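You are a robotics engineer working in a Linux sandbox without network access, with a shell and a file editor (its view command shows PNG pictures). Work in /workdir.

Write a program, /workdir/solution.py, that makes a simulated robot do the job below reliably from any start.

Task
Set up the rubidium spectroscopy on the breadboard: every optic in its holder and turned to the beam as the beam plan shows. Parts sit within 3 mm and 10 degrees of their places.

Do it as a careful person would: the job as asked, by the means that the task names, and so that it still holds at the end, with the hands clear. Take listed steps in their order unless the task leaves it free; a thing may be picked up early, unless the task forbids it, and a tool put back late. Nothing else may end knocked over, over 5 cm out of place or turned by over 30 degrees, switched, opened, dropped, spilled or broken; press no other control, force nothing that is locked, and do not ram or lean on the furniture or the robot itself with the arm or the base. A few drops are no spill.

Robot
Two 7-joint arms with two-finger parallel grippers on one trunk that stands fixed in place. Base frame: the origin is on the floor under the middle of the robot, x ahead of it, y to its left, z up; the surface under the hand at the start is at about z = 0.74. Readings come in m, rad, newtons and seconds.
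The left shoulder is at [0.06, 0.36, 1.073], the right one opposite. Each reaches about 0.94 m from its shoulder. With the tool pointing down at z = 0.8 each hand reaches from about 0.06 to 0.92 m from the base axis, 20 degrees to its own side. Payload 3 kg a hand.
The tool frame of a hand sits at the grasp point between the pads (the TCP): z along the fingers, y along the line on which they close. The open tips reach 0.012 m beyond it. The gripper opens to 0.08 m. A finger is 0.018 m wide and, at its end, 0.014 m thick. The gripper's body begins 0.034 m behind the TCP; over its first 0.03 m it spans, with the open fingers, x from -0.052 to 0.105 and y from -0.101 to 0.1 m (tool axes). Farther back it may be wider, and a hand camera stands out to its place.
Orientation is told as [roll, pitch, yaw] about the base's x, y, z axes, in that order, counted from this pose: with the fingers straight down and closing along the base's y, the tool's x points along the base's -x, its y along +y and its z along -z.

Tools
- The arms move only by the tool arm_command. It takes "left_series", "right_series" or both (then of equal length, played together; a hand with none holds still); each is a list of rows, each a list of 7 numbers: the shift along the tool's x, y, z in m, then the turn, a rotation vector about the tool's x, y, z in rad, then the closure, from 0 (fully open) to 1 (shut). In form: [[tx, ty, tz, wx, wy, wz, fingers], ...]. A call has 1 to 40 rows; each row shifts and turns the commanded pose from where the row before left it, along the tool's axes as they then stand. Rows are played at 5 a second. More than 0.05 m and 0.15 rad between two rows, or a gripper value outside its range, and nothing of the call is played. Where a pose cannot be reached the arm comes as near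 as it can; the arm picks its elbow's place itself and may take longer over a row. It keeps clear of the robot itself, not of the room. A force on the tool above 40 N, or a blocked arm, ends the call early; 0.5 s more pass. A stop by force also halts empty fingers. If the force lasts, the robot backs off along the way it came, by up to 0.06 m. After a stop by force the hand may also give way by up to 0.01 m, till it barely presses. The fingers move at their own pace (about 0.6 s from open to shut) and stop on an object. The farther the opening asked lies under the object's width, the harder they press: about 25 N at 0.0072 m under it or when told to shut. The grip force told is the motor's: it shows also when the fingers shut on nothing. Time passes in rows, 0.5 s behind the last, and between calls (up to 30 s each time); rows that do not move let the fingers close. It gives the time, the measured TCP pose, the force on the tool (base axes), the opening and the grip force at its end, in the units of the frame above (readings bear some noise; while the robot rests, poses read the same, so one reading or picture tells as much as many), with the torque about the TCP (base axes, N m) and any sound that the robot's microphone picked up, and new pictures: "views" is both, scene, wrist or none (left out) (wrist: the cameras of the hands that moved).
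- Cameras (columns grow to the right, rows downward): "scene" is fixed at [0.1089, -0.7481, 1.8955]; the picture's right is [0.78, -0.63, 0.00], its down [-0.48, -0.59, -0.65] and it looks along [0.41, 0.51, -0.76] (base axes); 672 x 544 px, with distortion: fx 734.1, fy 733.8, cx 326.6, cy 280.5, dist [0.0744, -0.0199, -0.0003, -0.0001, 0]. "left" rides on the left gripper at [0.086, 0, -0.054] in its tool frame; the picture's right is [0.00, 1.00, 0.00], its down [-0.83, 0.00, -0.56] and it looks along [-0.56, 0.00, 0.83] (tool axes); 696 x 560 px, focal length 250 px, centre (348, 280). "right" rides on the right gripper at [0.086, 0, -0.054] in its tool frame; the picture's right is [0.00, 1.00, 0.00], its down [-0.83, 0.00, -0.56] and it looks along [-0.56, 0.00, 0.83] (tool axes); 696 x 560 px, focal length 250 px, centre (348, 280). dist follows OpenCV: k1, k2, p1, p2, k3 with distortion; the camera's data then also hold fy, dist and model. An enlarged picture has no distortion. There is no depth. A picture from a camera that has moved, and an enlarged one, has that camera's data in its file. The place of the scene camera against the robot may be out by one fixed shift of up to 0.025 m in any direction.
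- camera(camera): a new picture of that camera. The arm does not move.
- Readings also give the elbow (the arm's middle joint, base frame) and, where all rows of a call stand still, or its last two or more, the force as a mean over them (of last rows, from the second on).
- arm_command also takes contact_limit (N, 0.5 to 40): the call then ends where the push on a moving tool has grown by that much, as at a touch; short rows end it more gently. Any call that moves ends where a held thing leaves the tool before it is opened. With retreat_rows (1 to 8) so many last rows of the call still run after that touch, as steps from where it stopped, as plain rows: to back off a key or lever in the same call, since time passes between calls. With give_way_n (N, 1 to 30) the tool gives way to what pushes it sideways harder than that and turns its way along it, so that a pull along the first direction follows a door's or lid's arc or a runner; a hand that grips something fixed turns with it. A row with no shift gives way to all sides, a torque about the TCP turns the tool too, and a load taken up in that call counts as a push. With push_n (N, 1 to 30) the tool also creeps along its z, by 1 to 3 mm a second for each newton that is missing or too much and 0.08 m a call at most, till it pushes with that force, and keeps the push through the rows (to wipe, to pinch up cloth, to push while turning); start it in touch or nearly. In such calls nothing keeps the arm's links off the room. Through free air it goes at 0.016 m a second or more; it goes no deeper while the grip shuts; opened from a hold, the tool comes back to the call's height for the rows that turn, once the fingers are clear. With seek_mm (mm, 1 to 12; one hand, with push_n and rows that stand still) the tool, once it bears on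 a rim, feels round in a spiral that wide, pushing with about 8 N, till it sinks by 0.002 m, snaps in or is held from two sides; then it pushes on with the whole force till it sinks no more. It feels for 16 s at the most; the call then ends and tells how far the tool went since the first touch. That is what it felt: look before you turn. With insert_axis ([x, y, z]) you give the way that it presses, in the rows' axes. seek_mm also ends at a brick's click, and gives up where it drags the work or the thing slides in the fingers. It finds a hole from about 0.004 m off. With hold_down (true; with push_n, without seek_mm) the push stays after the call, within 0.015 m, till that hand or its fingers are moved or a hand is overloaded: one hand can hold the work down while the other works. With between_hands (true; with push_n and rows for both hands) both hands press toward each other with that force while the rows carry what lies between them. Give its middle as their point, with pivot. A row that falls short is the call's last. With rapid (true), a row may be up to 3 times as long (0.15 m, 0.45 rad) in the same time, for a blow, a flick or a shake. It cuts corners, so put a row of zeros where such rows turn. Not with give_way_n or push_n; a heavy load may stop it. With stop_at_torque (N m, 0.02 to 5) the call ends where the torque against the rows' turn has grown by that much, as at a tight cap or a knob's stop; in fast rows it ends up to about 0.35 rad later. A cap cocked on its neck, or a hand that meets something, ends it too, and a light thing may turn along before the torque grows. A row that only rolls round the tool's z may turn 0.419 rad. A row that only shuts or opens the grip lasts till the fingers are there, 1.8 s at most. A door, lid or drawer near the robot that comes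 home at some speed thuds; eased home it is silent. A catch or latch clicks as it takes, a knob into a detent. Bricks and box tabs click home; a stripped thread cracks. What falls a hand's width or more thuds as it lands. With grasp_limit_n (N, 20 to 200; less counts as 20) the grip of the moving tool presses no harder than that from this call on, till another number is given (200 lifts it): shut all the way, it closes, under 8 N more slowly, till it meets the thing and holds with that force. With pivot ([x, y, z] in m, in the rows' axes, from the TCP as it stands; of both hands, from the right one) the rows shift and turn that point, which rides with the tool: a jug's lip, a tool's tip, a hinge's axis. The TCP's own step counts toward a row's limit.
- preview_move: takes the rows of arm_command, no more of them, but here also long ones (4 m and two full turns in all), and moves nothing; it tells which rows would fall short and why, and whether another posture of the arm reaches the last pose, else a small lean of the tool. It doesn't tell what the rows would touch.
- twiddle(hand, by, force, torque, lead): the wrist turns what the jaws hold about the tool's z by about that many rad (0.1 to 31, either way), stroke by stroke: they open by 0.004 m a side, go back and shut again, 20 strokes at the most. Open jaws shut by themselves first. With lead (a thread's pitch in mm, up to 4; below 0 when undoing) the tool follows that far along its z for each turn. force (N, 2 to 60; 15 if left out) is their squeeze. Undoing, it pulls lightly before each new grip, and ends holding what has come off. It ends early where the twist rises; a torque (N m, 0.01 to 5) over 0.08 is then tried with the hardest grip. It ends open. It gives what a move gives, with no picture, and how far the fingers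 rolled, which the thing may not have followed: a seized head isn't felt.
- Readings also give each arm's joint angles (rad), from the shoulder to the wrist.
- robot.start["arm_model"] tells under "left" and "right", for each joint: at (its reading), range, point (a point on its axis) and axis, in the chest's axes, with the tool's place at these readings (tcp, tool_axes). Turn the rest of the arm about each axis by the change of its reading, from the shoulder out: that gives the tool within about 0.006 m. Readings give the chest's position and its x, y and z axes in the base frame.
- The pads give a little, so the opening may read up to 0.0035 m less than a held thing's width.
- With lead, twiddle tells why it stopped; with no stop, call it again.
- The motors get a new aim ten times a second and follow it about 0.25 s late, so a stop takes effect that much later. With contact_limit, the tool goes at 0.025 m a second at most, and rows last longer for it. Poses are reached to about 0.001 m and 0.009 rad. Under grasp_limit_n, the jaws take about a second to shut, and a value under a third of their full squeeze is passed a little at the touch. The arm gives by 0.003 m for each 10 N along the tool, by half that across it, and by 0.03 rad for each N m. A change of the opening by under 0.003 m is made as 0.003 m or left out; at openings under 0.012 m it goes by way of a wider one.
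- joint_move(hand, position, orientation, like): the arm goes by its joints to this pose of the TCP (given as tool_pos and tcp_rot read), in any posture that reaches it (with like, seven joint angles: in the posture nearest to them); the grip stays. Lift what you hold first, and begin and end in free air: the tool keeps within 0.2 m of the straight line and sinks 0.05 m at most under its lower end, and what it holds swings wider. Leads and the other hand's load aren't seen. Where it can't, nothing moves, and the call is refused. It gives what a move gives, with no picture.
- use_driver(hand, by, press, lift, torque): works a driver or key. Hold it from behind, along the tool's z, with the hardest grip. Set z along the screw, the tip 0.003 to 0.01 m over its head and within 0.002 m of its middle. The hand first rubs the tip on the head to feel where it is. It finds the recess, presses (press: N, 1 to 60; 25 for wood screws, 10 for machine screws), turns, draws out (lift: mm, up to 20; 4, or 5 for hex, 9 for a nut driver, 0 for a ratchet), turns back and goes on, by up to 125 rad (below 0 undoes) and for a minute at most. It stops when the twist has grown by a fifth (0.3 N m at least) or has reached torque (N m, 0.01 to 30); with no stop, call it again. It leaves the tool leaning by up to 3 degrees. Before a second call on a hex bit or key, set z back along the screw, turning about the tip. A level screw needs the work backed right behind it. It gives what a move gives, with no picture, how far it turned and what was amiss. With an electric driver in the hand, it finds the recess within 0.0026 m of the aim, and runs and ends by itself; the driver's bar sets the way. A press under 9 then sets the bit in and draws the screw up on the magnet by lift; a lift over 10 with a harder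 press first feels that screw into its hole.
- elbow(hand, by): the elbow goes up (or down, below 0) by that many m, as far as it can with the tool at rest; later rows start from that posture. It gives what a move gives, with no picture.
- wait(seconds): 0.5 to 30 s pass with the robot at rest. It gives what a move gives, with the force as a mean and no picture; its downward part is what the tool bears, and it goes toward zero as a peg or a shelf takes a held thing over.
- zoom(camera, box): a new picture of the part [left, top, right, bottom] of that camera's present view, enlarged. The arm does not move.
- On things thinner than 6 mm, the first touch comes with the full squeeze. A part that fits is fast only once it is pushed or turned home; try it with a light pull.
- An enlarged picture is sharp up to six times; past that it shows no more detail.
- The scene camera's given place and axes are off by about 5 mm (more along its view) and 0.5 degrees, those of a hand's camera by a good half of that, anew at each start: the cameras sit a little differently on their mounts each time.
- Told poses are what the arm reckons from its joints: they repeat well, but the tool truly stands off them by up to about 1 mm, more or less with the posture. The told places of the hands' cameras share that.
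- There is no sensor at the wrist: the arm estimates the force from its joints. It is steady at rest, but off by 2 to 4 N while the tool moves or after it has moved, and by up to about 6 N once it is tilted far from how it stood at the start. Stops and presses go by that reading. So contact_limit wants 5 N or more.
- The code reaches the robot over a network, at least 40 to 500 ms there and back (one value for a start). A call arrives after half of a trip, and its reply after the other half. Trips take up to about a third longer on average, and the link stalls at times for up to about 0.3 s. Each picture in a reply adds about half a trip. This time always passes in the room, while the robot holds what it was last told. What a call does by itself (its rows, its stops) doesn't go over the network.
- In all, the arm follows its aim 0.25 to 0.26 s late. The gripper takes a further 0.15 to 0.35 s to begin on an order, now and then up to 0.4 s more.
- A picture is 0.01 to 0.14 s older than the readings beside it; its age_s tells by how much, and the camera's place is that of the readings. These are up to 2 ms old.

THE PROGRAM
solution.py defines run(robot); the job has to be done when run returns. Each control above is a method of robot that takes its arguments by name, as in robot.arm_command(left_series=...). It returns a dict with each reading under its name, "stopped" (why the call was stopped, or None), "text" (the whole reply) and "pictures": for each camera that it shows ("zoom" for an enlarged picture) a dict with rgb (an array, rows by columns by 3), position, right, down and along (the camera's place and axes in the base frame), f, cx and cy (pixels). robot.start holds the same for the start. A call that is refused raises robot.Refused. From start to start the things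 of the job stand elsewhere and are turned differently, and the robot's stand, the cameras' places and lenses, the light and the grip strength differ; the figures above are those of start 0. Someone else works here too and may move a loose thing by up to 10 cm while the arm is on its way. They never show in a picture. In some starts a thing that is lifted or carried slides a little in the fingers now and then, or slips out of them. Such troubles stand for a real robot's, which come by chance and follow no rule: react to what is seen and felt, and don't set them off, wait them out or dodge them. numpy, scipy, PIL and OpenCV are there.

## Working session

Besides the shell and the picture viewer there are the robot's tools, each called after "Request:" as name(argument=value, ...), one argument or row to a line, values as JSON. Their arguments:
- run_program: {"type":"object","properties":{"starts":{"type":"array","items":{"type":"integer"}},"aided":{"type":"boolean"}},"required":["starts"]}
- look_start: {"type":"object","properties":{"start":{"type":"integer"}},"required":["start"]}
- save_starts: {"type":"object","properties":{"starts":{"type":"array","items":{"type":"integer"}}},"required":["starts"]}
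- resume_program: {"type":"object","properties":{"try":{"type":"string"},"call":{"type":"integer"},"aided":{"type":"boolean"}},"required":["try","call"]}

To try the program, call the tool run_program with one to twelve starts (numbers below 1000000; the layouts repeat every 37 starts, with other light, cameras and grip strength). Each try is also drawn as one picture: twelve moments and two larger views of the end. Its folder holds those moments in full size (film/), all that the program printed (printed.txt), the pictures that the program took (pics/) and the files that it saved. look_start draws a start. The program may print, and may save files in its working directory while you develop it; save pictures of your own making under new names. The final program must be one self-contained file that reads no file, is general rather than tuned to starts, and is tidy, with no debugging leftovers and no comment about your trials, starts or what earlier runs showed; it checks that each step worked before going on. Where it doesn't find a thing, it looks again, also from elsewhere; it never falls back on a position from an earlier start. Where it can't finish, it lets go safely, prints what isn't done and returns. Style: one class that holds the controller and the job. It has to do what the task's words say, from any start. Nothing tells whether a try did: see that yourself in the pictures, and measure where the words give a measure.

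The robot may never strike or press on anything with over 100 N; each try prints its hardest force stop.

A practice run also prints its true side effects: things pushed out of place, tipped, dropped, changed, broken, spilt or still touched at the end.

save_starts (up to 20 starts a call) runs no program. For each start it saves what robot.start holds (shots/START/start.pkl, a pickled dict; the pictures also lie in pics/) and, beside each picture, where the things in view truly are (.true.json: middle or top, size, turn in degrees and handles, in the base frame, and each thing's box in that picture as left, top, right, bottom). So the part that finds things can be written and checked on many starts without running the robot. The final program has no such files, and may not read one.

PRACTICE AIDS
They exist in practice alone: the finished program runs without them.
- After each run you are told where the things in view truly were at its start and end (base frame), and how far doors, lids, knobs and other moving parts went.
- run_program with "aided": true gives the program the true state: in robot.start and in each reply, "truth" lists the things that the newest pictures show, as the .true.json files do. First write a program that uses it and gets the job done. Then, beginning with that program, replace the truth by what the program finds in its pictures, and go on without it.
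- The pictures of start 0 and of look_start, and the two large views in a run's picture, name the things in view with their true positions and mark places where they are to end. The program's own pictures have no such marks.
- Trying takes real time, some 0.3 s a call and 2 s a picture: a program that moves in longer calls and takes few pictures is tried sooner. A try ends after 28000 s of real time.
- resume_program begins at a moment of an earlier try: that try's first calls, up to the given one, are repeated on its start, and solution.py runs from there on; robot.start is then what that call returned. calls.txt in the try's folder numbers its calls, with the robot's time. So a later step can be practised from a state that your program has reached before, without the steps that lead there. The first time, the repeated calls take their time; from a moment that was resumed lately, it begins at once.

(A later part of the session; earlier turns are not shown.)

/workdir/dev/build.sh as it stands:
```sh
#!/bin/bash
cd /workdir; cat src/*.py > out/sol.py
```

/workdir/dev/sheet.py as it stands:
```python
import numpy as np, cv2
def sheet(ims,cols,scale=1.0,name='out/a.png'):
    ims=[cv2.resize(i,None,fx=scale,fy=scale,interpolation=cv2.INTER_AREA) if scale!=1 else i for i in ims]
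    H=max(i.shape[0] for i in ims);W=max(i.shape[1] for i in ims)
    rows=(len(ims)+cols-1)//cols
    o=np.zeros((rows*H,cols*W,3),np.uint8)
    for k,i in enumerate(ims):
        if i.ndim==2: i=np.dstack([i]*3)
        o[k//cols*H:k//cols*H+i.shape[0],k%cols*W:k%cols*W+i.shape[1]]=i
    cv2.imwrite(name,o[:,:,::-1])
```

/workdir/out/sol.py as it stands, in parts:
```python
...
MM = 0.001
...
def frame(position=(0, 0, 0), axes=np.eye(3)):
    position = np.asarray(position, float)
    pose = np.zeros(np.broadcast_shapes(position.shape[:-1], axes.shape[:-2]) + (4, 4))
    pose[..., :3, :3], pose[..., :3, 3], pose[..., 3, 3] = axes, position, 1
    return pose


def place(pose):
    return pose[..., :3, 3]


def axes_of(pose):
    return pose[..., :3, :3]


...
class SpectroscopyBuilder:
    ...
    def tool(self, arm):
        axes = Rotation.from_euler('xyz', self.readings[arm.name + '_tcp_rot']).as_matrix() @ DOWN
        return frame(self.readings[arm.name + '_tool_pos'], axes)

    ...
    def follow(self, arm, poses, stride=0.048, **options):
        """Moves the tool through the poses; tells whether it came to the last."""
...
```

```bash
cd /workdir && cat src/e_job.py
```

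```text
# ---------------------------------------------------------------- the job

LIMITS = (2.2, 3.6, 5.5, 12)
MOST_MOVES, MOVES_EACH, MOST_TOURS = 80, 7, 9
LOW_OPTICS = ('cube', 'cell')
ROWS = (0,) * 4 + (1,) * 7 + (2,) * 3
# Survey stations of the left camera (x, y from the board's middle, yaw); the right camera takes their mirror image.
STATIONS = ((-0.22, 0.42, 0), (-0.22, 0.12, 0), (0, 0.12, 0), (0, 0.10, 80), (0, 0.42, 0), (0, 0.52, -80), (0, 0.24, -80))
SEARCH_ORDER = ('collimator', 'photodiode', 'yellow waveplate', 'lens', 'cube', 'filter', 'blue waveplate', 'cell',
                'mirror', 'dump', 'iris')


class SpectroscopyBuilder:
    """Drives the two arms and keeps track of what stands where."""

    def __init__(self, robot):
        self.robot, self.readings = robot, robot.start
        self.arms = [self.describe_arm(side) for side in SIDES]
        self.board, self.furniture, self.holders, self.seats = None, [], [], []
        self.parts, self.vouched, self.refused, self.routes, self.tours = [], [], [], {}, 0

    # ------------------------------------------------------------ controller

    def describe_arm(self, side):
        name = SIDES[side]
        model = self.readings['arm_model'][name]
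        chest = frame(self.readings['chest position'], np.array(self.readings['chest axes']).T)
        arm = Record(side=side, name=name, chest=chest, at=np.array(model['at']), limits=np.array(model['range']),
                     points=np.array(model['point']), axes=unit(np.array(model['axis'])),
                     tool_at_start=frame(model['tcp'], np.array(model['tool_axes']).T),
                     shoulder=carry(chest, np.array(model['point'][0])),
                     rest=frame((0.33, side * 0.58, 1.1), DOWN), mount=np.eye(4), closure=0.0, load=None, hold=None)
        arm.aim = self.tool(arm)
        arm.lens = inverse(arm.aim) @ develop(self.readings['pictures'][name], arm.mount, []).told
        return arm

    def tool(self, arm):
        axes = Rotation.from_euler('xyz', self.readings[arm.name + '_tcp_rot']).as_matrix() @ DOWN
        return frame(self.readings[arm.name + '_tool_pos'], axes)

    def gap(self, arm):
        return self.readings[arm.name + '_finger_gap']

    @staticmethod
    def rows_through(poses, closure, stride=0.048, twist=0.145):
        """Rows that lead from the first pose through the others."""
        rows = []
        for start, end in zip(poses, poses[1:]):
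            step = inverse(start) @ end
            turning = turn_of(axes_of(step))
            count = int(max(length(place(step)) / stride, length(turning) / twist)) + 1
            rows += [[*map(float, turn(-turning * k / count) @ place(step) / count), *map(float, turning / count),
                      closure] for k in range(count)]
        return rows

    def follow(self, arm, poses, stride=0.048, **options):
        """Moves the tool through the poses; tells whether it came to the last."""
        rows = self.rows_through([arm.aim, *poses], arm.closure, stride)
        for first in range(0, len(rows), 40):
            self.readings = self.robot.arm_command(**{arm.name + '_series': rows[first:first + 40]}, views='none',
                                                   **options)
            if self.readings['stopped']:
                break
        off = inverse(poses[-1]) @ self.tool(arm)
        arrived = not self.readings['stopped'] and length(place(off)) < 0.004 and length(turn_of(axes_of(off))) < 0.04
        trust = 0.3 if len(rows) > 3 else 0.0
        arm.aim = poses[-1] @ frame(place(off) * trust, turn(turn_of(axes_of(off)) * trust)) if arrived else self.tool(arm)
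        return arrived

    def set_gap(self, arm, gap):
        arm.closure = float(np.clip(1 - gap / FULL_GAP, 0, 1))
        return self.follow(arm, [arm.aim])

    def lifted(self, arm, tools):
        """The poses raised as far as needed for the hand, the wrist and the load to pass over everything."""
        corners = np.concatenate([one.corners for one in (*HAND, FINGERS[1][0], FINGERS[-1][0])])
        corners = np.r_[corners, corners[-16:] + Y * FULL_GAP / 2, corners[-16:] - Y * FULL_GAP / 2,
                        about(Z, np.arange(0, 360, 30)) @ (0.15, 0, -0.207)]
        if arm.load:
            corners = np.r_[corners, carry(arm.hold, arm.load.body.corners)]
        return frame(Z * np.maximum(CLEAR_HEIGHT - carry(tools, corners)[..., 2].min(-1), 0)[..., None]) @ tools

    def route(self, arm, start, goal):
        """Poses from one raised pose to another that keep off the cards."""
        start, goal = bearing(arm, start), bearing(arm, goal)
        cards = relief([thing for thing in self.furniture if thing.body is CARD])
        for bow in np.arange(0, 0.2, 0.03):
            span = goal - start
            count = int(max((length(span[:3]) + 3 * bow) / 0.046, length(span[3:]) / 0.135)) + 1
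            share = np.arange(1, count + 1)[:, None] / count
            back = bow * np.minimum(1, 4 * np.minimum(share, 1 - share))
            poses = self.lifted(arm, frame(-X * back) @ tool_at(start + span * share))
            load = carry(poses @ arm.hold, arm.load.body.corners) if arm.load else place(poses)
            if hand_clear(cards, poses[:-1], FULL_GAP * (1 - arm.closure)).all() and above(cards, load).min() > 0:
                break
        return list(poses)

    def rise(self, arm):
        """Straight up, slowly at first, to where the hand and its load clear everything."""
        top = self.lifted(arm, arm.aim)
        climb = top[2, 3] - arm.aim[2, 3]
        if climb < 0.002:
            return True
        slow = [frame(Z * height) @ arm.aim for height in (0.003, 0.008, 0.015, 0.024, 0.036) if height < climb]
        return self.follow(arm, [*slow, top], 0.025)

    def travel(self, arm, goal):
        """Up, and over everything to the place above a pose. The other arm makes room first."""
        for other in self.arms:
            if other is not arm and length(place(other.aim) - place(other.rest)) > 0.05:
                self.retire(other)
        return self.rise(arm) and self.follow(arm, self.route(arm, arm.aim, self.lifted(arm, goal)))

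    def retire(self, arm):
        self.rise(arm)
        if not self.follow(arm, self.route(arm, arm.aim, arm.rest)):
            self.untangle(arm)

    def untangle(self, arm):
        """Brings an arm that fell short of its aim back to a plain posture."""
        self.rise(arm)
        self.follow(arm, [frame(Z * max(1.05 - arm.aim[2, 3], 0) - X * 0.05) @ arm.aim])
        try:
            self.readings = self.robot.joint_move(hand=arm.name, position=[float(v) for v in place(arm.rest)],
                                                  orientation=[0.0, 0.0, 0.0], like=[float(v) for v in arm.at])
        except self.robot.Refused:
            pass
        arm.aim = self.tool(arm)

    def in_reach(self, arm, tools):
        """Asks the robot whether the arm can go down to each of the poses in turn."""
        poses = [arm.aim]
        for tool in tools:
            top = self.lifted(arm, tool)
            way = self.route(arm, self.lifted(arm, poses[-1]), top)
            poses += [*way[3::4], top, tool, top]
        try:
            reply = self.robot.preview_move(**{arm.name + '_series': self.rows_through(poses, arm.closure, 1, 1)[:40]})
        except self.robot.Refused:
            return True
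        return 'every row is in reach' in reply['text']

    # ------------------------------------------------------------ looking

    def fixtures(self):
        return [self.board, *self.furniture]

    def resting(self, *but):
        """The optics that are known and not in a hand."""
        but = (*but, *(arm.load for arm in self.arms))
        return [part for part in self.parts if all(part is not other for other in but)]

    def forget(self, *parts):
        self.parts = [part for part in self.parts if all(part is not other for other in parts)]

    def view_of(self, arm, picture):
        tool = develop(picture, arm.mount, []).told @ inverse(arm.lens)
        blockers = [(tool @ frame(Y * side * self.gap(arm) / 2), FINGERS[side]) for side in SIDES] + [(tool, [PALM])]
        view = develop(picture, arm.mount, blockers)
        view.side, view.tool, view.past_hand = arm.side, tool, view.open
        if arm.load:
            view.open = develop(picture, arm.mount, [*blockers, (tool @ arm.hold, arm.load.body.solids)]).open
        if self.furniture:
            explain(view, [Record(body=TABLE, pose=self.board.pose), *self.fixtures()])
        return view

    def picture(self, arm):
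        return self.view_of(arm, self.robot.camera(camera=arm.name)['pictures'][arm.name])

    def close_up(self, arm, points):
        """An enlarged picture that shows the points."""
        first = self.robot.start['pictures'][arm.name]
        size = np.array(first['rgb'].shape[1::-1])
        camera = Record(pose=self.tool(arm) @ arm.lens @ arm.mount, f=first['f'], centre=(first['cx'], first['cy']))
        pixels = project(camera, points)[0]
        half = size / 2 * np.clip((np.ptp(pixels, axis=0) / size).max() * 1.25, 0.3, 0.9)
        middle = np.clip((pixels.min(0) + pixels.max(0)) / 2, half, size - half)
        reply = self.robot.zoom(camera=arm.name, box=[int(v) for v in (*(middle - half), *(middle + half))])
        return self.view_of(arm, reply['pictures']['zoom'])

    def look_at(self, arm, point, eyes, towards):
        """A picture of a point from a side other than the given eyes', with the hand near the given pose."""
        yaw, ahead, aside = np.array(list(product(np.arange(0, 360, 20), (0.02, 0.07, 0.12, 0.18),
                                                  (-0.1, -0.05, 0, 0.05, 0.1)))).T
        axes = about(Z, yaw) @ DOWN
        offset = np.c_[ahead - place(CAMERA)[0], aside, np.zeros(len(yaw))]
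        tools = frame(np.r_[point[:2], CLEAR_HEIGHT + 0.035] + (axes @ offset[..., None])[..., 0], axes)
        sights = unit(place(tools @ CAMERA) - point)
        apart = np.abs(bearing(arm, tools) - bearing(arm, towards))
        cost = 8 * length(place(tools @ CAMERA) - point) + 0.5 * apart[:, 6] + length(apart[:, :3]) + 2 * np.abs(aside)
        for eye in eyes:
            cost += 4 * np.maximum(0.7 - np.arccos(np.clip(sights @ unit(eye - point), -1, 1)), 0)
        heights = relief(self.furniture, 0.01)
        cost += strain(arm, tools, heights) + np.where(hand_clear(heights, tools, FULL_GAP), 0, np.inf)
        if np.isfinite(cost.min()) and not self.travel(arm, tools[cost.argmin()]):
            self.untangle(arm)
        return self.picture(arm)

    def look_round(self, point, count=3):
        arm, views = min(self.arms, key=lambda arm: length(arm.shoulder - point) - 9 * bool(arm.load)), []
        for _ in range(count):
            views.append(self.look_at(arm, point, [place(view.pose) for view in views], arm.aim))
        return views

    def tour(self, middle, shift=(0, 0)):
        """Pictures of the whole bench from both hands."""
        views, self.tours = [], self.tours + 1
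        for arm in self.arms:
            self.rise(arm)
            self.set_gap(arm, FULL_GAP)
            for x, y, yaw in STATIONS:
                axes = about(Z, arm.side * yaw) @ DOWN
                spot = np.r_[middle[:2] + shift + (x, arm.side * y), 1.02] - axes @ place(CAMERA)
                out = (spot - arm.shoulder) * (1, 1, 0)
                if not self.travel(arm, frame(spot - unit(out) * max(length(out) - 0.77, 0), axes)):
                    self.untangle(arm)
                views.append(self.picture(arm))
        return views

    def survey(self):
        """Finds the board, the furniture and the optics, and calibrates the hand cameras on the board's holes."""
        views = [self.view_of(arm, self.robot.start['pictures'][arm.name]) for arm in self.arms]
        board = find_board(views)[0]
        for _ in range(3):
            views = self.tour(place(board))
            board, mounts, agreeing = calibrate(views, find_board(views)[0])
            if agreeing > 150 and length(place(find_board(views)[0]) - place(board)) < 0.005:
                break
        else:
            raise RuntimeError('the breadboard was not found')
        for arm in self.arms:
            arm.mount = mounts[arm.side]
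        self.board = Record(body=BOARD, pose=board)
        self.take_stock(views)

    def take_stock(self, views):
        """Brings everything up to date from the pictures of a tour."""
        self.furnish(find_furniture(views, self.board.pose))
        for view in views:
            explain(view, [Record(body=TABLE, pose=self.board.pose), *self.fixtures()])
        self.update(views, self.resting())

    def missing(self):
        kinds = [kind for kind, *_ in PLAN]
        for part in self.parts:
            kinds.remove(part.kind)
        return sorted(kinds, key=SEARCH_ORDER.index)

    def clues(self, part, views):
        near = best_views(views, carry(part.pose, part.body.head))
        return [evidence(view, part.kind, self.resting(part)) for view in near]

    def doubted(self, part, clues):
        """Do the pictures speak against an optic being where it is thought to be?"""
        moved = improve(part.kind, part.pose, clues, (0.006, 0.006, 0, 0, 0, 0.3), 0.002)
        here, there = rate(part.kind, np.array([part.pose, moved]), clues, 0.002)
        shift = length(carry(moved, part.body.corners) - carry(part.pose, part.body.corners)).max()
        return here < -0.08 or (there > here + 0.15 and shift > 0.004)

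    def update(self, views, parts):
        """Fits the optics anew where several views show them, and searches for all that are not where they were."""
        gone = []
        for part in parts:
            clues = self.clues(part, views)
            if len(clues) > 1:
                sighting = settle(part.kind, part.pose, clues)
                part.pose = sighting.pose
                if sighting.score < 0.2 or self.doubted(part, clues):
                    gone.append(part)
        self.forget(*gone)
        xs, ys = np.arange(-0.22, 0.36, 0.004) + self.board.pose[0, 3], np.arange(-0.62, 0.62, 0.004) + self.board.pose[1, 3]
        for kind in self.missing():
            count = {'mirror': 5, 'dump': 8, 'iris': 10}.get(kind, 3)
            known = [carry(part.pose, part.body.head) for part in gone if part.kind == kind]
            sighting = search(kind, lambda clues: [*known, *hot_spots(kind, clues, xs, ys, count)], views,
                              self.fixtures(), self.resting(), self.seats)
            if sighting and sighting.score > 0.2:
                sighting.moved, sighting.misses, sighting.handy, sighting.stuck = 0, 0, None, None
                self.parts.append(sighting)

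    def look_again(self, points):
        """Looks for the missing and the doubted optics round the points, then on the whole bench."""
        for point in points:
            self.update(self.look_round(point, 4), self.resting())
        for shift in ((0, 0), (-0.06, 0.05)):
            if self.missing() and self.tours < MOST_TOURS and not any(arm.load for arm in self.arms):
                self.take_stock(self.tour(place(self.board.pose), shift))
        self.vouched = [part for part in self.resting()
                        if any(length(carry(part.pose, part.body.centre) - point) < 0.03 for point in points)]

    def surprises(self, views, point, *but):
        """Checks the things round a point in new pictures; gives the places of those that have moved."""
        places = []
        for part in self.resting(*but, *self.vouched):
            centre = carry(part.pose, part.body.centre)
            clues = self.clues(part, views) if length(centre - point) < 0.22 else []
            if clues and self.doubted(part, clues):
                places.append(centre)
        return places

    # ------------------------------------------------------------ planning

    def furnish(self, furniture):
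        """Notes the stands and cards, and lists the holders of the plan in its order and the stands' sockets."""
        self.furniture, self.holders = furniture, []
        for (kind, x, y, degrees), row in zip(PLAN, ROWS):
            pose = self.board.pose @ frame(np.array([x, y, 63 if kind == 'cell' else 6]) * MM, about(Z, degrees))
            self.holders.append(Record(kind=kind, row=row, pose=pose, body=SHAPES[kind]))
        self.seats = self.holders + [Record(kind=None, pose=stand.pose @ frame(np.array([x, y, 11]) * MM))
                                     for stand in furniture if stand.body is not CARD for x, y in SOCKETS[stand.side]]

    @staticmethod
    def targets(kind, seat, any_turn=False):
        """The poses that an optic may have in a seat."""
        if kind == 'cell':
            turns = (about(Z, [0, 180])[:, None] @ about(X, [0, -15, 15, -30, 30])).reshape(-1, 3, 3)
        else:
            turns = about(Z, np.arange(0, 360, 30) if any_turn else [0, 180] if kind in TWO_WAYS else [0])
        return [Record(pose=seat.pose @ frame(axes=axes), seat=seat, cost=0.5 * (any_turn and bool(seat.kind)))
                for axes in turns]

    @staticmethod
    def sits_in(part, seat):
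        off = inverse(seat.pose) @ part.pose
        level = abs(off[2, 0]) < 0.07 if part.kind == 'cell' else off[2, 2] > 0.99
        return length(place(off)) < 0.003 and level

    def is_placed(self, part, seat):
        along = (inverse(seat.pose) @ part.pose)[0, 0]
        return part.kind == seat.kind and self.sits_in(part, seat) \
            and (abs(along) if part.kind in TWO_WAYS else along) > np.cos(np.radians(5))

    def open_jobs(self):
        """The optics that are not yet in place, each with its holder, in the plan's order."""
        seats = [seat for seat in self.holders if not any(self.is_placed(p, seat) for p in self.parts)]
        loose = [part for part in self.parts if not any(self.is_placed(part, seat) for seat in self.holders)]
        if not (seats and loose):
            return []
        cost = [[length(place(part.pose) - place(seat.pose)) ** 2 - self.sits_in(part, seat) + 100 * (part.kind != seat.kind)
                 for part in loose] for seat in seats]
        return [(loose[j], seats[i]) for i, j in zip(*linear_sum_assignment(cost)) if loose[j].kind == seats[i].kind]
```

```bash
cd /workdir && cat src/f_steps.py src/g_steps.py
```

```text
    def was_refused(self, arm, tools):
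        """Which poses are close to one at which the arm has failed."""
        near = np.zeros(tools.shape[:-2], bool)
        for side, pose in self.refused:
            if side == arm.side:
                alike = (axes_of(tools) * axes_of(pose)).sum((-1, -2)) > 2.95
                near |= alike & (length(place(tools) - place(pose)) < 0.012)
        return near

    def spare_targets(self, part):
        """The poses in which an optic can wait: the cell on a flat top, the others in any socket or holder."""
        if part.kind == 'cell':
            return self.floor_targets(part, 20)
        return [target for seat in self.seats if seat.kind != 'cell' and not self.sits_in(part, seat)
                for target in self.targets(part.kind, seat, True)]

    def floor_targets(self, part, most):
        """Poses in which an optic can be laid down on a free patch of the table or the board."""
        heights, steps = relief([*self.fixtures(), *self.resting(part)]), np.arange(-0.05, 0.051, 0.005)
        disc = grid_over(steps, steps, 0.0).reshape(-1, 3)
        spots = carry(self.board.pose, grid_over(np.arange(-0.12, 0.18, 0.01), np.arange(-0.53, 0.54, 0.01), 0.0))
        spots = spots.reshape(-1, 3) * (1, 1, 0)
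        levels = -above(heights, spots[:, None] + disc[length(disc) < 0.051])
        spots[:, 2] = levels.min(1) - MM
        spots, chosen = spots[np.ptp(levels, axis=1) < MM], [place(part.pose)]
        while len(spots) and len(chosen) <= most:
            apart = length(spots[:, None] - chosen).min(1)
            spots = spots[apart > 0.04]
            chosen += list(spots[apart[apart > 0.04].argsort()[-1:]])
        middle = (part.body.corners.min(0) + part.body.corners.max(0)) / 2
        ways = [frame(-carry(way, middle) * (1, 1, 0)) @ way for way in resting_ways(part.kind)[:2]]
        return [Record(pose=unrolled(part.kind, frame(spot, about(Z, degrees)) @ way), seat=None, cost=0.0)
                for spot in chosen[1:] for way in ways for degrees in range(0, 360, 45)]

    def moves(self, part, targets, others, limit, pose=None, arms=None, ways=None):
        """Yields the best move of an optic to each target that can be had within the limit, the cheapest first."""
        pose, arms, ways = part.pose if pose is None else pose, arms or self.arms, ways or approaches(part.kind)
        in_hand, things = any(arm.load is part for arm in arms), [*self.fixtures(), *others]
        optics, core = relief(others, floor=0.0), part.body.skin[::2, :3] - 0.004 * part.body.skin[::2, 3:6]
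        targets = [target for target in targets if above(optics, carry(target.pose, part.body.skin[::2, :3])).min() > 0]
        if not targets or not (in_hand or above(optics, carry(pose, core)).min() > 0):
            return
        at_end = Record(tight=relief(things), roomy=relief(things, 0.003))
        at_end.with_optic = at_end.tight
        at_start = Record(**{**vars(at_end), 'with_optic': relief([*things, Record(body=part.body, pose=pose)])})
        ways = [way for way in ways if in_hand or lean_of(axes_of(pose @ way.pose)) < 1.1]
        middles = np.array([way.pose for way in ways]).reshape(-1, 4, 4)
        starts, ends = pose @ middles, np.array([target.pose for target in targets])[:, None] @ middles
        leans = np.where(lean_of(axes_of(ends)) < 1.2, 0.6 * lean_of(axes_of(ends)) ** 2, np.inf)
        leans += np.array([target.cost for target in targets])[:, None]
        if not in_hand:
            leans += 1.2 * lean_of(axes_of(starts)) ** 2
        awkward = np.array([np.where((stretch(arm, ends) < 0.71) & ~self.was_refused(arm, ends), leans, np.inf) for arm in arms])
        if not in_hand:
            awkward += np.array([np.where(self.was_refused(arm, starts), np.inf, strain(arm, starts, at_end.tight))
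                                 for arm in arms])[:, None]
        bounds = awkward + [way.dislike for way in ways]
        queue = np.argwhere(bounds < limit)[np.argsort(bounds[bounds < limit], kind='stable')]
        first, best, done = {}, {}, np.zeros(len(targets), bool)
        while len(queue):
            batch, queue = queue[:60], queue[60:]
            for index, arm in enumerate(arms):
                _, goals, sides = batch[batch[:, 0] == index].T
                for goal, side, extra in zip(goals, sides, strain(arm, ends[goals, sides], at_end.tight)):
                    way, base = with_holds(ways[side], part.body), awkward[index, goal, side] + extra
                    if side not in first:
                        first[side] = way.costs + (0 if in_hand else hand_costs(at_start, pose @ way.holds, way.gaps, way.width))
                    cheap = np.flatnonzero(base + first[side] < (best[goal].cost if goal in best else limit))
                    for some in np.split(cheap[np.argsort(first[side][cheap])], [3]):
                        some = some[base + first[side][some] < (best[goal].cost if goal in best else limit)]
                        costs = base + first[side][some] + hand_costs(at_end, targets[goal].pose @ way.holds[some], way.gaps[some], way.width)
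                        if len(some) and costs.min() < (best[goal].cost if goal in best else limit):
                            hold = some[costs.argmin()]
                            best[goal] = Record(cost=costs.min(), part=part, arm=arm, target=targets[goal], way=way,
                                                hold=way.holds[hold], gap=way.gaps[hold])
            least = np.array([first[side].min(initial=np.inf) if side in first else way.dislike for side, way in enumerate(ways)])
            ahead = awkward[tuple(queue.T)] + least[queue[:, 2]]
            for goal in sorted(best, key=lambda goal: best[goal].cost):
                if not done[goal] and best[goal].cost <= ahead.min(initial=np.inf) + 0.15:
                    done[goal] = True
                    yield best[goal]
            bar = np.array([best[goal].cost if goal in best else limit for goal in range(len(targets))])
            keep = ~done[queue[:, 1]] & (ahead < bar[queue[:, 1]])
            queue = queue[keep][np.argsort(ahead[keep], kind='stable')]
        yield from sorted((move for goal, move in best.items() if not done[goal]), key=lambda move: move.cost)

    def best_move(self, part, targets, others, limit, **options):
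        return next(self.moves(part, targets, others, limit, **options), None)

    def finished_before(self, seat):
        """The optics that may already stand in their holders when the seat's turn comes."""
        return [other for other in self.holders if other.row <= seat.row and other is not seat]

    def goals(self, part, seat, stage):
        """Where an optic may go: 0 its holder, 1 spare seats that lead to that, 2 places to lie that lead to those."""
        if stage == 0:
            return self.targets(part.kind, seat)
        if (id(part), stage) not in self.routes:
            earlier = self.finished_before(seat)
            if stage == 1:
                onward = [(move.target, move) for move in self.moves(part, self.spare_targets(part), earlier, 6, seat.pose)]
            else:
                onward = [(target, self.best_move(part, self.goals(part, seat, 1)[::2], earlier, 6, pose=target.pose))
                          for target in self.floor_targets(part, 6) if part.kind != 'cell']
            self.routes[id(part), stage] = [Record(pose=target.pose, seat=target.seat, cost=move.cost)
                                            for target, move in onward if move]
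        return self.routes[id(part), stage]

    def in_the_way(self, part, targets, limit, spots):
        """The fewest loose optics round the spots that have to go before an optic can be brought to a target."""
        def apart(job):
            return min(length((carry(job[0].pose, job[0].body.head) - spot)[:2]) for spot in spots)

        def frees(jobs):
            return jobs and self.best_move(part, targets, self.resting(part, *(other for other, _ in jobs)), limit)

        blockers = sorted((job for job in self.open_jobs() if job[0] is not part and apart(job) < 0.22), key=apart)
        if not frees(blockers):
            return []
        for job in blockers[::-1]:
            fewer = [other for other in blockers if other is not job]
            blockers = fewer if frees(fewer) else blockers
        return blockers

    def towards(self, part, targets, limit, depth):
        """A move that brings an optic to one of the targets, or that clears its way."""
        move = self.best_move(part, targets, self.resting(part), limit)
        if move or not (depth and targets):
            return move
        spots = [carry(part.pose, part.body.centre)]
        spots += [place(targets[0].pose)] * all(target.seat is targets[0].seat for target in targets)
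        for blocker, seat in self.in_the_way(part, targets, limit, spots):
            for stage in (1, 2) if limit > LIMITS[1] else (1,):
                aside = [target for target in self.goals(blocker, seat, stage)
                         if min(length((place(target.pose) - spot)[:2]) for spot in spots) > 0.12]
                move = blocker.moved < MOVES_EACH and self.towards(blocker, aside, limit, depth - 1)
                if move:
                    return move
        return None

    def is_handy(self, part, seat):
        """Will an optic still be easy to take when its turn comes?"""
        if part.handy is not part.pose and (part.kind == 'cell' or part.pose[2, 2] > 0.99):
            here = Record(pose=part.pose, seat=None, cost=0.0)
            if self.best_move(part, [here], self.finished_before(seat), LIMITS[0]):
                part.handy = part.pose
        return part.handy is part.pose

    def next_move(self):
        """The next thing to do. Optics that would get walled in are taken first, then the leaflet's rows in order."""
        self.routes = {}
        jobs = [(part, seat) for part, seat in self.open_jobs() if part.moved < MOVES_EACH and part.stuck is not part.pose]
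        jobs.sort(key=lambda job: job[0].kind not in LOW_OPTICS)
        rows = sorted({seat.row for _, seat in jobs})
        early = [(part, seat) for part, seat in jobs if not self.is_handy(part, seat)
                 and not any(self.sits_in(part, other) for other in self.seats)]
        for group in (early, *([job for job in jobs if job[1].row == row] for row in rows)):
            for limit, stage, depth, (part, seat) in product(LIMITS, range(3), (0, 2), group):
                if (stage or seat.row == rows[0] or group is not early) and (stage < 2 or limit > LIMITS[1]):
                    move = part.stuck is not part.pose and self.towards(part, self.goals(part, seat, stage), limit, depth)
                    if move:
                        return move
            for part, _ in group:
                part.stuck = part.pose
        return None

    # ------------------------------------------------------------ taking

    def creep(self, arm, *poses):
        """Moves slowly and stops at a touch."""
        return self.follow(arm, poses, contact_limit=8)

    def still_as_known(self, views, point, *but):
        """Are the things round a point where they were? If not, they are found again."""
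        places = self.surprises(views, point, *but)
        if places:
            self.look_again(places[:2])
        return not places

    def remeasure(self, move, views):
        """Fits the optic in close views and gives the move adjusted to that, or None."""
        part = move.part
        sighting = settle(part.kind, part.pose, self.clues(part, views))
        part.pose = sighting.pose
        if sighting.score < 0.1 or self.doubted(part, self.clues(part, views[-1:])):
            self.look_again([carry(part.pose, part.body.centre)])
            return None
        for ways, more in (([move.way], 0.7), (None, 1.5)):
            option = self.best_move(part, [move.target], self.resting(part), move.cost + more, arms=[move.arm], ways=ways)
            if option:
                return option
        return None

    def inspect(self, move):
        """Looks at an optic from the side and from right over it; gives the move, with the hand over it, or None."""
        arm, part = move.arm, move.part
        self.rise(arm)
        if arm.closure > 0:
            self.set_gap(arm, FULL_GAP)
        centre, grasp = carry(part.pose, part.body.centre), part.pose @ move.hold
        eyes, views = [place(self.lifted(arm, grasp) @ CAMERA)], []
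        for _ in range(1 if part.pose[2, 2] > 0.99 else 2):
            views.append(self.look_at(arm, centre, eyes, grasp))
            eyes.append(place(views[-1].pose))
        move = self.still_as_known(views, centre, part) and self.remeasure(move, views)
        for _ in range(3):
            if not move:
                break
            grasp, goal = part.pose @ move.hold, move.target.pose @ move.hold
            if not self.in_reach(arm, [grasp, goal]):
                self.refused.append((arm.side, move.target.pose @ move.way.pose if self.in_reach(arm, [grasp])
                                     else part.pose @ move.way.pose))
                break
            if not self.travel(arm, grasp):
                self.refused.append((arm.side, part.pose @ move.way.pose))
                self.untangle(arm)
                break
            self.set_gap(arm, move.gap)
            tips = carry(grasp, np.array(list(product((-0.01, 0.01), (-0.055, 0.055), [0.012]))))
            clearance = carry(part.pose, part.body.corners)[:, 2].max() + 0.012 - tips[:, 2].min()
            if not self.creep(arm, frame(Z * min(clearance, arm.aim[2, 3] - grasp[2, 3])) @ grasp):
                self.mishap(move)
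                break
            views.append(self.picture(arm))
            way, move = move.way, self.still_as_known(views[-1:], centre, part) and self.remeasure(move, views)
            if move and move.way is way:
                return move
        return None

    def mishap(self, move):
        """After a bump or an empty grip: looks again, and gives up a grasp that has failed before."""
        move.part.misses += 1
        if move.part.misses > 1:
            self.refused.append((move.arm.side, move.part.pose @ move.way.pose))
        self.look_again([carry(move.part.pose, move.part.body.centre)])

    def grip(self, move):
        """Goes down round the optic and shuts the fingers; tells whether they hold it."""
        arm, grasp = move.arm, move.part.pose @ move.hold
        self.vouched = []
        if abs(self.gap(arm) - move.gap) > 0.002:
            self.set_gap(arm, move.gap)
        self.creep(arm, frame(Z * (arm.aim[2, 3] - grasp[2, 3])) @ grasp, grasp)
        off = place(inverse(self.tool(arm)) @ grasp)
        if length(off) < 0.003:
            self.set_gap(arm, 0)
            if -0.004 < self.gap(arm) - move.way.width < 0.004:
                arm.load, arm.hold = move.part, frame(off * (1, 0, 1)) @ inverse(move.hold)
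                return True
            self.set_gap(arm, max(move.gap, self.gap(arm) + 0.008))
        self.mishap(move)
        return False

    # ------------------------------------------------------------ putting

    def holding(self, arm):
        return self.gap(arm) > 0.004

    def measure_load(self, arm, view):
        """Fits the optic in the fingers, where it may have slid or swung; tells how well the fit is borne out."""
        body, pose, axes = arm.load.body, view.tool @ arm.hold, axes_of(view.tool)
        view = Record(**{**vars(view), 'open': view.past_hand})
        fits = [refine(body, pose, [view], (0.002, 0.0005, 0.001, 0.02, 0.06, 0.03), axes=axes)]
        for x, z, swung in product((-0.005, 0, 0.005), (0, 0.005, 0.01), (-0.2, 0, 0.2)):
            start = nudged(pose, np.r_[axes @ (x, 0, z), axes[:, 1] * swung], place(view.tool))
            fitted, support = refine(body, start, [view], (0.004, 0.0005, 0.004, 0.02, 0.2, 0.03), axes=axes)
            fits.append((fitted, support - 0.04))
        fitted, support = max(fits, key=lambda fit: fit[1])
        arm.hold = inverse(view.tool) @ fitted
        return support

    def sight_seat(self, arm, target):
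        """The target's pose as an enlarged picture of the load over its seat shows it."""
        kind = target.seat.kind
        body = SEATS['cradle' if kind == 'cell' else 'holder' if kind else 'socket']
        pose = target.seat.pose @ frame(axes=about(Z, 90))
        rim = carry(pose, body.corners[body.corners[:, 2] > -0.02])
        view = self.close_up(arm, np.r_[rim, carry(arm.aim @ arm.hold, arm.load.body.corners)])
        self.measure_load(arm, view)
        slack = 0.0015 if kind else 0.003
        fitted, support = refine(body, pose, [view], (slack, slack, 0.0002, 0.001, 0.001, 0.01))
        return fitted @ inverse(pose) @ target.pose if support > 0.3 else target.pose

    def lower(self, arm, target):
        """Lowers the load into a seat or onto a top; tells whether it got all the way."""
        goal = target.pose @ inverse(arm.hold)
        if target.seat is None:
            self.creep(arm, self.lifted(arm, goal), frame(-Z * MM) @ goal)
            return self.holding(arm) and self.tool(arm)[2, 3] - goal[2, 3] < 0.004
        hover = frame(Z * (0.022 if target.seat.kind == 'cell' else 0.034))
        if not self.creep(arm, self.lifted(arm, goal), hover @ goal):
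            return False
        for attempt in range(4):
            goal = self.sight_seat(arm, target) @ inverse(arm.hold)
            arm.aim = self.tool(arm)
            self.creep(arm, hover @ goal, frame(-Z * 0.0025) @ goal)
            if attempt and target.seat.kind != 'cell' and abs(self.tool(arm)[2, 3] - goal[2, 3] - 0.024) < 0.004:
                self.feel_way_in(arm, goal)
            if not self.holding(arm) or self.tool(arm)[2, 3] - goal[2, 3] < 0.0025:
                return self.holding(arm)
            self.follow(arm, [frame(Z * (place(hover @ goal) - place(arm.aim))) @ arm.aim], 0.01)
        return False

    def feel_way_in(self, arm, goal):
        """Lets a post that stands on a holder's rim feel its way into the bore."""
        self.follow(arm, [arm.aim] * 2, push_n=10, seek_mm=5, insert_axis=[float(v) for v in -arm.aim[2, :3]])
        arm.aim = self.tool(arm)
        if 0 < arm.aim[2, 3] - goal[2, 3] < 0.021:
            self.creep(arm, frame(Z * (goal[2, 3] - 0.0025 - arm.aim[2, 3])) @ arm.aim)

    def release(self, move):
        """Opens the fingers, rises and looks at what was put down."""
        arm, part = move.arm, move.part
        arm.load, part.pose, self.vouched = None, unrolled(part.kind, move.target.pose), []
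        self.set_gap(arm, move.gap)
        self.rise(arm)
        self.set_gap(arm, FULL_GAP)
        sighting = settle(part.kind, part.pose, self.clues(part, [self.picture(arm)]))
        shift = length(carry(sighting.pose, part.body.corners) - carry(part.pose, part.body.corners)).max()
        if sighting.score < 0.1 or shift > 0.003:
            self.look_again([carry(part.pose, part.body.centre)])

    def with_load(self, move, failed):
        """The move as the optic now sits in the fingers: to its target, else to a spare seat or a free patch."""
        arm, part, width = move.arm, move.part, move.way.width
        holds = np.array([inverse(arm.hold)] * 2)
        way = Record(pose=holds[0], width=width, dislike=0, holds=holds, gaps=np.array([move.gap, width + 0.005]),
                     costs=np.array([0.0, 1.0]))
        for choices in (lambda: [move.target], lambda: self.spare_targets(part), lambda: self.floor_targets(part, 20)):
            targets = [target for target in choices() if all(length(place(target.pose) - spot) > 0.005 for spot in failed)]
            option = self.best_move(part, targets, self.resting(), LIMITS[-1], arms=[arm], ways=[way])
            if option:
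                return option
        return None

    def deliver(self, move):
        """Carries the optic to its target and puts it there; if that fails, somewhere safe."""
        arm, failed = move.arm, []
        for _ in range(6):
            goal = move.target.pose @ inverse(arm.hold)
            arrived = self.travel(arm, goal)
            if not self.holding(arm):
                break
            if not arrived:
                self.refused.append((arm.side, goal))
            view = self.picture(arm)
            if self.measure_load(arm, view) < 0.2:
                break
            calm = self.still_as_known([view], place(goal))
            target, move = move.target, self.with_load(move, failed)
            if not (move and self.holding(arm)):
                break
            if calm and move.target is target:
                if self.lower(arm, target):
                    self.release(move)
                    return
                if not self.holding(arm):
                    break
                failed.append(place(target.pose))
                self.look_again([place(target.pose)])
        self.let_go(arm)
        self.look_again([np.r_[place(arm.aim)[:2], BOARD_TOP]])

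    def let_go(self, arm):
        """Sets down whatever the hand still holds on the nearest free patch, and opens the fingers."""
        if arm.load and self.holding(arm):
            spots = [place(target.pose) for target in self.floor_targets(arm.load, 40)]
            spot = min(spots, default=place(arm.aim),
                       key=lambda spot: length(spot - place(arm.aim)) + length(spot - arm.shoulder))
            self.travel(arm, frame(spot, axes_of(arm.aim)))
            if self.holding(arm):
                self.creep(arm, frame(Z * (TABLE_TOP - arm.aim[2, 3])) @ arm.aim)
        if arm.load:
            self.forget(arm.load)
            self.set_gap(arm, self.gap(arm) + 0.015)
            arm.load = None
        self.rise(arm)

    # ------------------------------------------------------------ the whole job

    def check_board(self):
        """Measures every optic on the board once more, each from several sides."""
        views = []
        for x, y in ((0.05, 0.15), (0.03, 0.03), (-0.03, -0.14)):
            views += self.look_round(carry(self.board.pose, np.array([x, y, 0.06])))
        self.update(views, self.resting())
        self.look_again([])

    def build(self):
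        self.survey()
        self.look_again([])
        checked = False
        for _ in range(MOST_MOVES):
            move = self.next_move()
            if move:
                checked = False
                move = self.inspect(move)
                if move and self.grip(move):
                    move.part.moved += 1
                    self.deliver(move)
            elif checked:
                break
            else:
                self.check_board()
                checked = True

    def run(self):
        try:
            self.build()
        except (self.robot.Refused, RuntimeError) as trouble:
            print('Stopped early:', trouble)
        for arm in self.arms:
            self.let_go(arm)
            self.retire(arm)
        done = [index for index, seat in enumerate(self.holders) if any(self.is_placed(p, seat) for p in self.parts)]
        left = [kind for index, (kind, *_) in enumerate(PLAN) if index not in done]
        print('Not in place: ' + ', '.join(left) if left else 'All optics are in place.')


def run(robot):
    SpectroscopyBuilder(robot).run()
```

```bash
cd /workdir && cut -c1-170 runs/008_start1/log.txt | head -90; cat dev/replay.py; ls runs
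```

```text
[32 52s 96r] STOCK board (585.5 -90.0 753.0) missing [] ['coll28', 'phot48', 'yell43', 'lens52', 'cube45', 'filt42', 'blue53', 'cell53', 'mirr49', 'mirr48', 'mirr39', 'mi
[32 52s 102r] MOVE mirror>HOME left c0.1 w38 g53 lean0/0 from(665.9 47.1 753.0) t6
[35 90s 124r]   meas 1 shift (0.4 0.2 -0.0) ERR(1.9 -1.0 -0.1) y-0 t0/0 c0.1
[40 96s 132r]   meas 2 shift (-0.4 -0.3 0.3) ERR(1.6 -1.3 0.2) y-0 t0/0 c0.1
[42 102s 135r]   grip True gap37.6 F28.0
[45 108s 146r]   load s0.67 d (-0.3 -0.2 0.1) (0.2 -0.2 -0.2) gap37.6 ERR(-0.3 -2.0 0.3) y0 t0/0
[47 112s 152r]   load s0.74 d (-0.1 -0.1 0.1) (0.1 -0.0 0.1) gap37.6 ERR(-0.8 -1.5 0.2) y1 t0/0
[47 112s 152r]   seat (-0.3 -0.3 -0.0)
[48 116s 155r]   touch (-0.0 0.3 25.3) F [1.2, -0.8, 0.2] stopped in row 2 (left hand): the force 
[50 117s 159r]   load s0.74 d (0.0 -0.1 -0.0) (0.0 0.2 0.1) gap37.6 ERR(-0.5 -1.0 0.4) y0 t0/1
[50 117s 159r]   seat (-0.4 -0.3 0.0)
[51 121s 162r]   touch (0.8 0.9 2.9) F [-0.2, 2.6, -0.2] stopped in row 2 (left hand): the force 
[51 121s 162r]   lower True
[55 125s 168r]   put ERR(-2.0 -2.4 0.0) y0 t0/0
[55 125s 168r] MOVE iris>HOME left c0.0 w38 g52 lean0/0 from(625.1 -8.0 753.2) t0
[57 130s 173r]   LOOK AGAIN ['(625.1 -8.2 803.1)']
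[98 202s 256r] STOCK board (585.5 -90.0 753.0) missing [] ['coll28', 'phot48', 'yell43', 'lens52', 'cube45', 'filt42', 'blue53', 'cell53', 'mirr49', 'mirr48', 'mirr40', '
[98 202s 256r]    now mirror (682.0 96.6 759.1) up1.00 s0.48 shifted ERR(-0.4 -0.9 0.1) y-0 t0/0
[98 202s 256r]    now mirror (759.1 -346.4 740.0) up1.00 s0.39 new ERR(1.0 -1.6 -0.0) y0 t0/0
[98 202s 256r]   meas 1 shift (0.1 0.1 0.3) ERR(1.0 0.0 0.5) y0 t0/0 NONE
[98 202s 261r] MOVE iris>HOME left c0.0 w38 g52 lean0/0 from(625.3 -8.0 753.5) t4
[101 222s 276r]   LOOK AGAIN ['(624.9 -8.2 803.4)']
[142 298s 367r] STOCK board (585.5 -90.0 753.0) missing [] ['coll28', 'phot48', 'yell43', 'lens52', 'cube45', 'filt42', 'blue53', 'cell53', 'mirr49', 'mirr48', 'mirr40', 
[142 298s 367r]    now mirror (759.2 -346.7 739.7) up1.00 s0.41 new ERR(1.1 -1.8 -0.3) y0 t0/0
[142 298s 367r]   meas 1 shift (-0.2 -0.0 -0.2) ERR(0.8 -0.0 0.3) y0 t0/0 NONE
[142 298s 374r] MOVE iris>HOME left c0.0 w38 g52 lean0/0 from(625.1 -8.0 753.3) t7
[145 320s 390r]   LOOK AGAIN ['(624.8 -8.0 803.2)']
[186 393s 476r] STOCK board (585.5 -90.0 753.0) missing [] ['coll28', 'phot48', 'yell43', 'lens52', 'cube45', 'filt42', 'blue53', 'cell53', 'mirr49', 'mirr48', 'mirr40', 
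[186 393s 476r]    now mirror (758.9 -346.6 739.7) up1.00 s0.40 new ERR(0.9 -1.8 -0.3) y-0 t0/0
[186 393s 476r]   meas 1 shift (0.2 -0.2 -0.2) ERR(1.0 -0.2 0.1) y0 t0/0 NONE
[186 393s 481r] MOVE iris>HOME left c0.0 w38 g52 lean0/0 from(625.3 -8.2 753.1) t5
[189 414s 496r]   meas 1 shift (0.4 -0.2 0.0) ERR(1.4 -0.4 0.1) y-0 t0/0 c0.0
[194 420s 504r]   meas 2 shift (-0.3 -0.4 0.0) ERR(1.1 -0.7 0.2) y-0 t0/0 c0.0
[196 425s 509r]   grip True gap36.7 F28.2
[199 430s 517r]   load s0.64 d (-0.9 -0.2 0.0) (0.7 0.8 -0.0) gap36.7 ERR(1.0 -2.1 0.0) y-1 t1/1
[201 435s 525r]   load s0.72 d (0.3 -0.2 -0.0) (0.1 0.0 -0.0) gap36.7 ERR(-0.3 -1.5 0.5) y0 t0/1
[201 435s 525r]   seat (-0.2 -0.9 0.0)
[202 438s 527r]   touch (-0.4 -0.2 24.6) F [0.7, -2.5, -1.6] stopped in row 2 (left hand): the force 
[204 439s 532r]   load s0.74 d (0.0 -0.0 -0.0) (-0.1 0.0 -0.0) gap36.7 ERR(-0.1 -1.0 -0.6) y0 t0/0
[204 439s 532r]   seat (-0.1 -0.6 0.0)
[205 443s 536r]   lower True
[209 448s 541r]   put ERR(0.4 0.0 0.0) y0 t0/0
[209 448s 543r] MOVE mirror>socket left c0.1 w38 g53 lean1/0 from(548.6 53.2 753.2) t1
[211 454s 549r]   meas 1 shift (0.4 0.0 0.0) ERR(0.2 -1.1 0.2) y0 t1/0 c0.1
[216 460s 555r]   meas 2 shift (-0.1 0.1 -0.0) ERR(0.1 -1.0 0.1) y0 t1/0 c0.1
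[218 465s 561r]   grip True gap37.8 F27.6
[221 471s 573r]   load s0.61 d (-0.8 -0.1 0.0) (-0.1 -0.5 -0.1) gap37.8 ERR(0.6 0.4 -0.2) y0 t1/1
[223 477s 583r]   load s0.70 d (-0.9 -0.0 0.2) (0.2 0.1 0.1) gap37.8 ERR(0.7 -1.1 -0.3) y-0 t0/0
[223 477s 583r]   seat (-0.1 0.0 0.0)
[224 480s 587r]   touch (-0.1 0.1 22.2) F [-1.0, 0.0, -3.9] stopped in row 2 (left hand): the force 
[226 481s 591r]   load s0.71 d (-0.5 0.0 0.1) (-0.1 0.5 -0.1) gap37.8 ERR(0.9 -1.8 -0.3) y-0 t1/1
[226 481s 591r]   seat (-0.1 0.0 0.0)
[227 484s 596r]   touch (-0.1 -0.3 22.2) F [0.7, -0.9, -2.3] stopped in row 2 (left hand): the force 
[229 485s 600r]   load s0.72 d (-0.3 0.1 0.1) (0.1 1.4 0.0) gap37.8 ERR(1.1 -1.5 -0.2) y-0 t2/2
[229 485s 600r]   seat (-0.1 -0.2 0.0)
[230 489s 604r]   touch (-0.1 -0.2 21.8) F [0.0, -0.1, -1.8] stopped in row 2 (left hand): the force 
[232 490s 609r]   load s0.72 d (-0.2 0.1 0.0) (0.0 1.0 -0.1) gap37.8 ERR(1.6 -2.1 -0.4) y0 t1/1
[232 490s 609r]   seat (-0.4 -0.1 0.0)
[233 493s 613r]   touch (-0.1 0.5 21.8) F [0.5, -1.7, -0.2] stopped in row 2 (left hand): the force 
[234 494s 615r]   lower False
[234 494s 615r]   LOOK AGAIN ['(437.7 207.8 751.0)']
[245 513s 655r]   load s0.62 d (-0.1 -0.0 -0.1) (0.0 1.1 -0.1) gap37.8 ERR(1.7 -2.7 -0.8) y1 t1/2
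[247 517s 663r]   load s0.67 d (0.2 0.0 0.0) (-0.0 0.2 0.1) gap37.8 ERR(3.0 -1.2 -0.6) y1 t0/0
[249 522s 672r]   load s0.72 d (-0.2 -0.1 0.0) (0.2 0.6 0.0) gap37.8 ERR(1.9 -0.9 -0.9) y1 t1/0
[249 522s 672r]   seat (-0.2 -0.1 0.0)
[250 525s 676r]   touch (0.5 0.1 21.9) F [0.1, -2.0, -0.5] stopped in row 2 (left hand): the force 
[252 527s 680r]   load s0.72 d (-0.1 -0.0 -0.0) (0.0 0.7 0.1) gap37.8 ERR(2.3 -1.9 -0.4) y-0 t1/1
[252 527s 680r]   seat (0.1 -0.4 0.0)
[253 530s 683r]   touch (0.5 -0.8 21.8) F [-0.5, -1.7, -0.7] stopped in row 2 (left hand): the force 
[255 531s 687r]   load s0.72 d (-0.0 -0.0 -0.0) (0.1 0.7 0.1) gap37.8 ERR(2.8 -1.2 -0.7) y-0 t1/0
[255 531s 687r]   seat (0.1 -0.3 0.0)
[256 534s 690r]   touch (0.6 0.1 22.0) F [0.0, -2.0, -3.3] stopped in row 2 (left hand): the force 
[258 535s 694r]   load s0.73 d (0.0 0.0 -0.1) (-0.0 0.7 0.1) gap37.8 ERR(2.9 -1.4 -0.3) y-0 t1/1
[258 535s 694r]   seat (0.1 -0.5 0.0)
[259 538s 697r]   touch (0.5 0.3 22.1) F [0.7, -1.5, -0.2] stopped in row 2 (left hand): the force 
[260 540s 699r]   lower False
[260 540s 699r]   LOOK AGAIN ['(513.4 200.7 750.9)']
[269 551s 720r]    MISSING ['mirror']
[271 555s 727r]   load s0.66 d (0.1 0.0 -0.1) (-0.1 0.5 0.0) gap37.8 ERR(3.0 -1.2 -0.6) y0 t1/1
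[273 558s 731r]   load s0.68 d (0.1 0.0 -0.1) (0.1 -0.0 -0.0) gap37.8 ERR(2.5 -1.4 -0.3) y-0 t0/0
[275 563s 739r]   load s0.73 d (-0.0 -0.0 -0.0) (0.0 0.2 0.0) gap37.8 ERR(2.4 -1.7 0.1) y-0 t0/0
[275 563s 739r]   seat (0.1 -0.5 0.0)
[276 566s 742r]   touch (0.6 -0.7 22.0) F [0.6, -2.1, 0.4] stopped in row 2 (left hand): the force 
[278 567s 745r]   load s0.73 d (-0.1 -0.0 -0.1) (-0.0 0.1 -0.0) gap37.8 ERR(3.0 -1.7 -0.2) y-0 t0/1
[278 567s 745r]   seat (-0.0 -0.3 0.0)
[279 570s 748r]   touch (0.1 -1.0 21.8) F [-0.8, -1.0, -0.2] stopped in row 2 (left hand): the force 
[281 572s 752r]   load s0.73 d (-0.1 -0.0 -0.1) (-0.0 0.5 0.0) gap37.8 ERR(2.9 -2.1 -0.2) y0 t1/1
[281 572s 752r]   seat (0.1 -0.2 0.0)
[282 575s 754r]   touch (0.0 0.5 21.8) F [-0.7, -1.8, -0.8] stopped in row 2 (left hand): the force 
[284 576s 758r]   load s0.73 d (0.0 -0.0 -0.1) (0.0 0.7 -0.1) gap37.8 ERR(2.6 -1.8 -0.3) y-0 t1/1
"""replay(run, until): runs the current program against a recorded try; stops at call `until` (or at the first mismatch)."""
import sys,pickle,os,time; sys.path[:0]=['/workdir/out','/workdir/dev']
os.system('cd /workdir; dev/build.sh; cat out/sol.py dev/hook.py > out/solh.py')
import solh
from solh import *
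from solh import _Dev as Dev,_Rec as Rec,_v as vv_
from sheet import sheet
def calls(run):
    with open(f'/workdir/runs/{run}/calls.pkl','rb') as f:
        while True:
            try: yield pickle.load(f)
            except EOFError: return
def decode(r):
    if isinstance(r,dict): r={**r,'pictures':{k:{**p,'rgb':cv2.imdecode(p['rgb'],1)} for k,p in r['pictures'].items()}}
    return r
class Done(BaseException): pass
class Tape:
    class Refused(Exception): pass
    def __init__(s,run,until): s.it=calls(run); s.start=decode(next(s.it)[2]); s.n=0; s.until=until
    def __getattr__(s,name):
        def call(**kw):
            if s.n>=s.until: raise Done('until')
            s.n+=1; nm,k,r=next(s.it)
            if nm!=name: raise Done(f'mismatch at {s.n}: {name} vs {nm}')
            if isinstance(r,str): raise s.Refused(r)
            return decode(r)
        return call
def recorded(run):
    import importlib.util as u
    sp=u.spec_from_file_location('rec',f'/workdir/runs/{run}/solution.py'); m=u.module_from_spec(sp); sp.loader.exec_module(m); return m
def replay(run,until,cls=None):
    b=(cls or Dev)(Rec(Tape(run,until),False))
    try: b.run()
    except Done as e: print('DONE',e)
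    return b
def dr(v,b,P,im,k=1,col=(0,255,0),off=(0,0)):
    pts,ac,rim=outline(b,carry(inverse(P),place(v.pose)),1500); px,d=project(v,carry(P,pts))
    for p in px[d>0.02]: cv2.circle(im,tuple(np.round(((p-off+.5)*k-.5)*16).astype(int)),10,col,-1,cv2.LINE_AA,4)
def rgb_of(v): return np.clip(np.exp(v.log)-14,0,255).astype(np.uint8).copy()
002_start1
003_start0
004_start0
005_start0
006_start0
007_start0
007_start1
007_start10
007_start11
007_start2
007_start3
007_start4
007_start5
007_start6
007_start7
007_start8
007_start9
008_start1
```

```bash
cd /workdir && sed -n 44,52p runs/008_start1/calls.txt | cut -c1-200; sed -n 220,226p runs/008_start1/calls.txt | cut -c1-200
cat > dev/x1.py <<'E'
# experiment: capture range
class X1(SpectroscopyBuilder):
    def __init__(s,robot):
        s.robot=robot; s.readings=robot.wait(seconds=0.5)
        s.arm=Record(name='left',closure=1.0,side=1); s.arm.aim=s.tool(s.arm)
    def go(s):
        a=s.arm; home=a.aim.copy(); out=open('log.txt','w')
        def say(*x): print(*x,file=out,flush=True)
        up=frame(Z*UP)@home
        s.follow(a,[up],0.01)
        for d in OFFS:
            d=np.r_[d,0]*MM
            s.follow(a,[frame(d+Z*0.004+X*0.003)@up,frame(d)@up],0.01); p0=place(s.tool(a))-place(home)
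            s.follow(a,[frame(d-Z*0.0365)@home],contact_limit=6); p1=place(s.tool(a))-place(home)
            say(np.round(d[:2]*1e3,1),'top',np.round(p0*1e3,1),'end',np.round(p1*1e3,1),s.readings['left_contact_force'],round(s.readings['clock'],1))
            if SEEK and p1[2]>-0.02:
                s.follow(a,[a.aim]*2,push_n=10,seek_mm=5,insert_axis=[float(v) for v in -a.aim[2,:3]]); a.aim=s.tool(a)
                say('   seek',np.round((place(a.aim)-place(home))*1e3,1),s.readings['left_contact_force'],round(s.readings['clock'],1),s.readings['stopped'],[l for l in s.readings['text'].split('\n') if ':' not in l[:22]])
            a.aim=frame(place(a.aim),axes_of(home))
            s.follow(a,[frame(Z*(up[2,3]-a.aim[2,3]))@a.aim],0.01)
def run(robot): X1(robot).go()
E
dev/build.sh; (cat out/sol.py; echo "UP=-0.004; SEEK=False; OFFS=[(x,0) for x in (0,1,-1,2,-2,3,-3)]+[(0,x) for x in (1,-1,2,-2,3,-3)]+[(1,1),(-1,1),(1,-1),(-1,-1)]"; cat dev/x1.py) > solution.py
```

```text
44 107.5 s arm_command
45 107.8 s camera
46 112.4 s arm_command
47 112.7 s zoom
48 115.5 s arm_command
49 116.7 s arm_command
50 117.0 s zoom
51 120.6 s arm_command
52 122.0 s arm_command
220 471.2 s arm_command
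221 471.5 s camera
222 476.6 s arm_command
223 476.9 s zoom
224 479.7 s arm_command
225 480.9 s arm_command
226 481.3 s zoom
```

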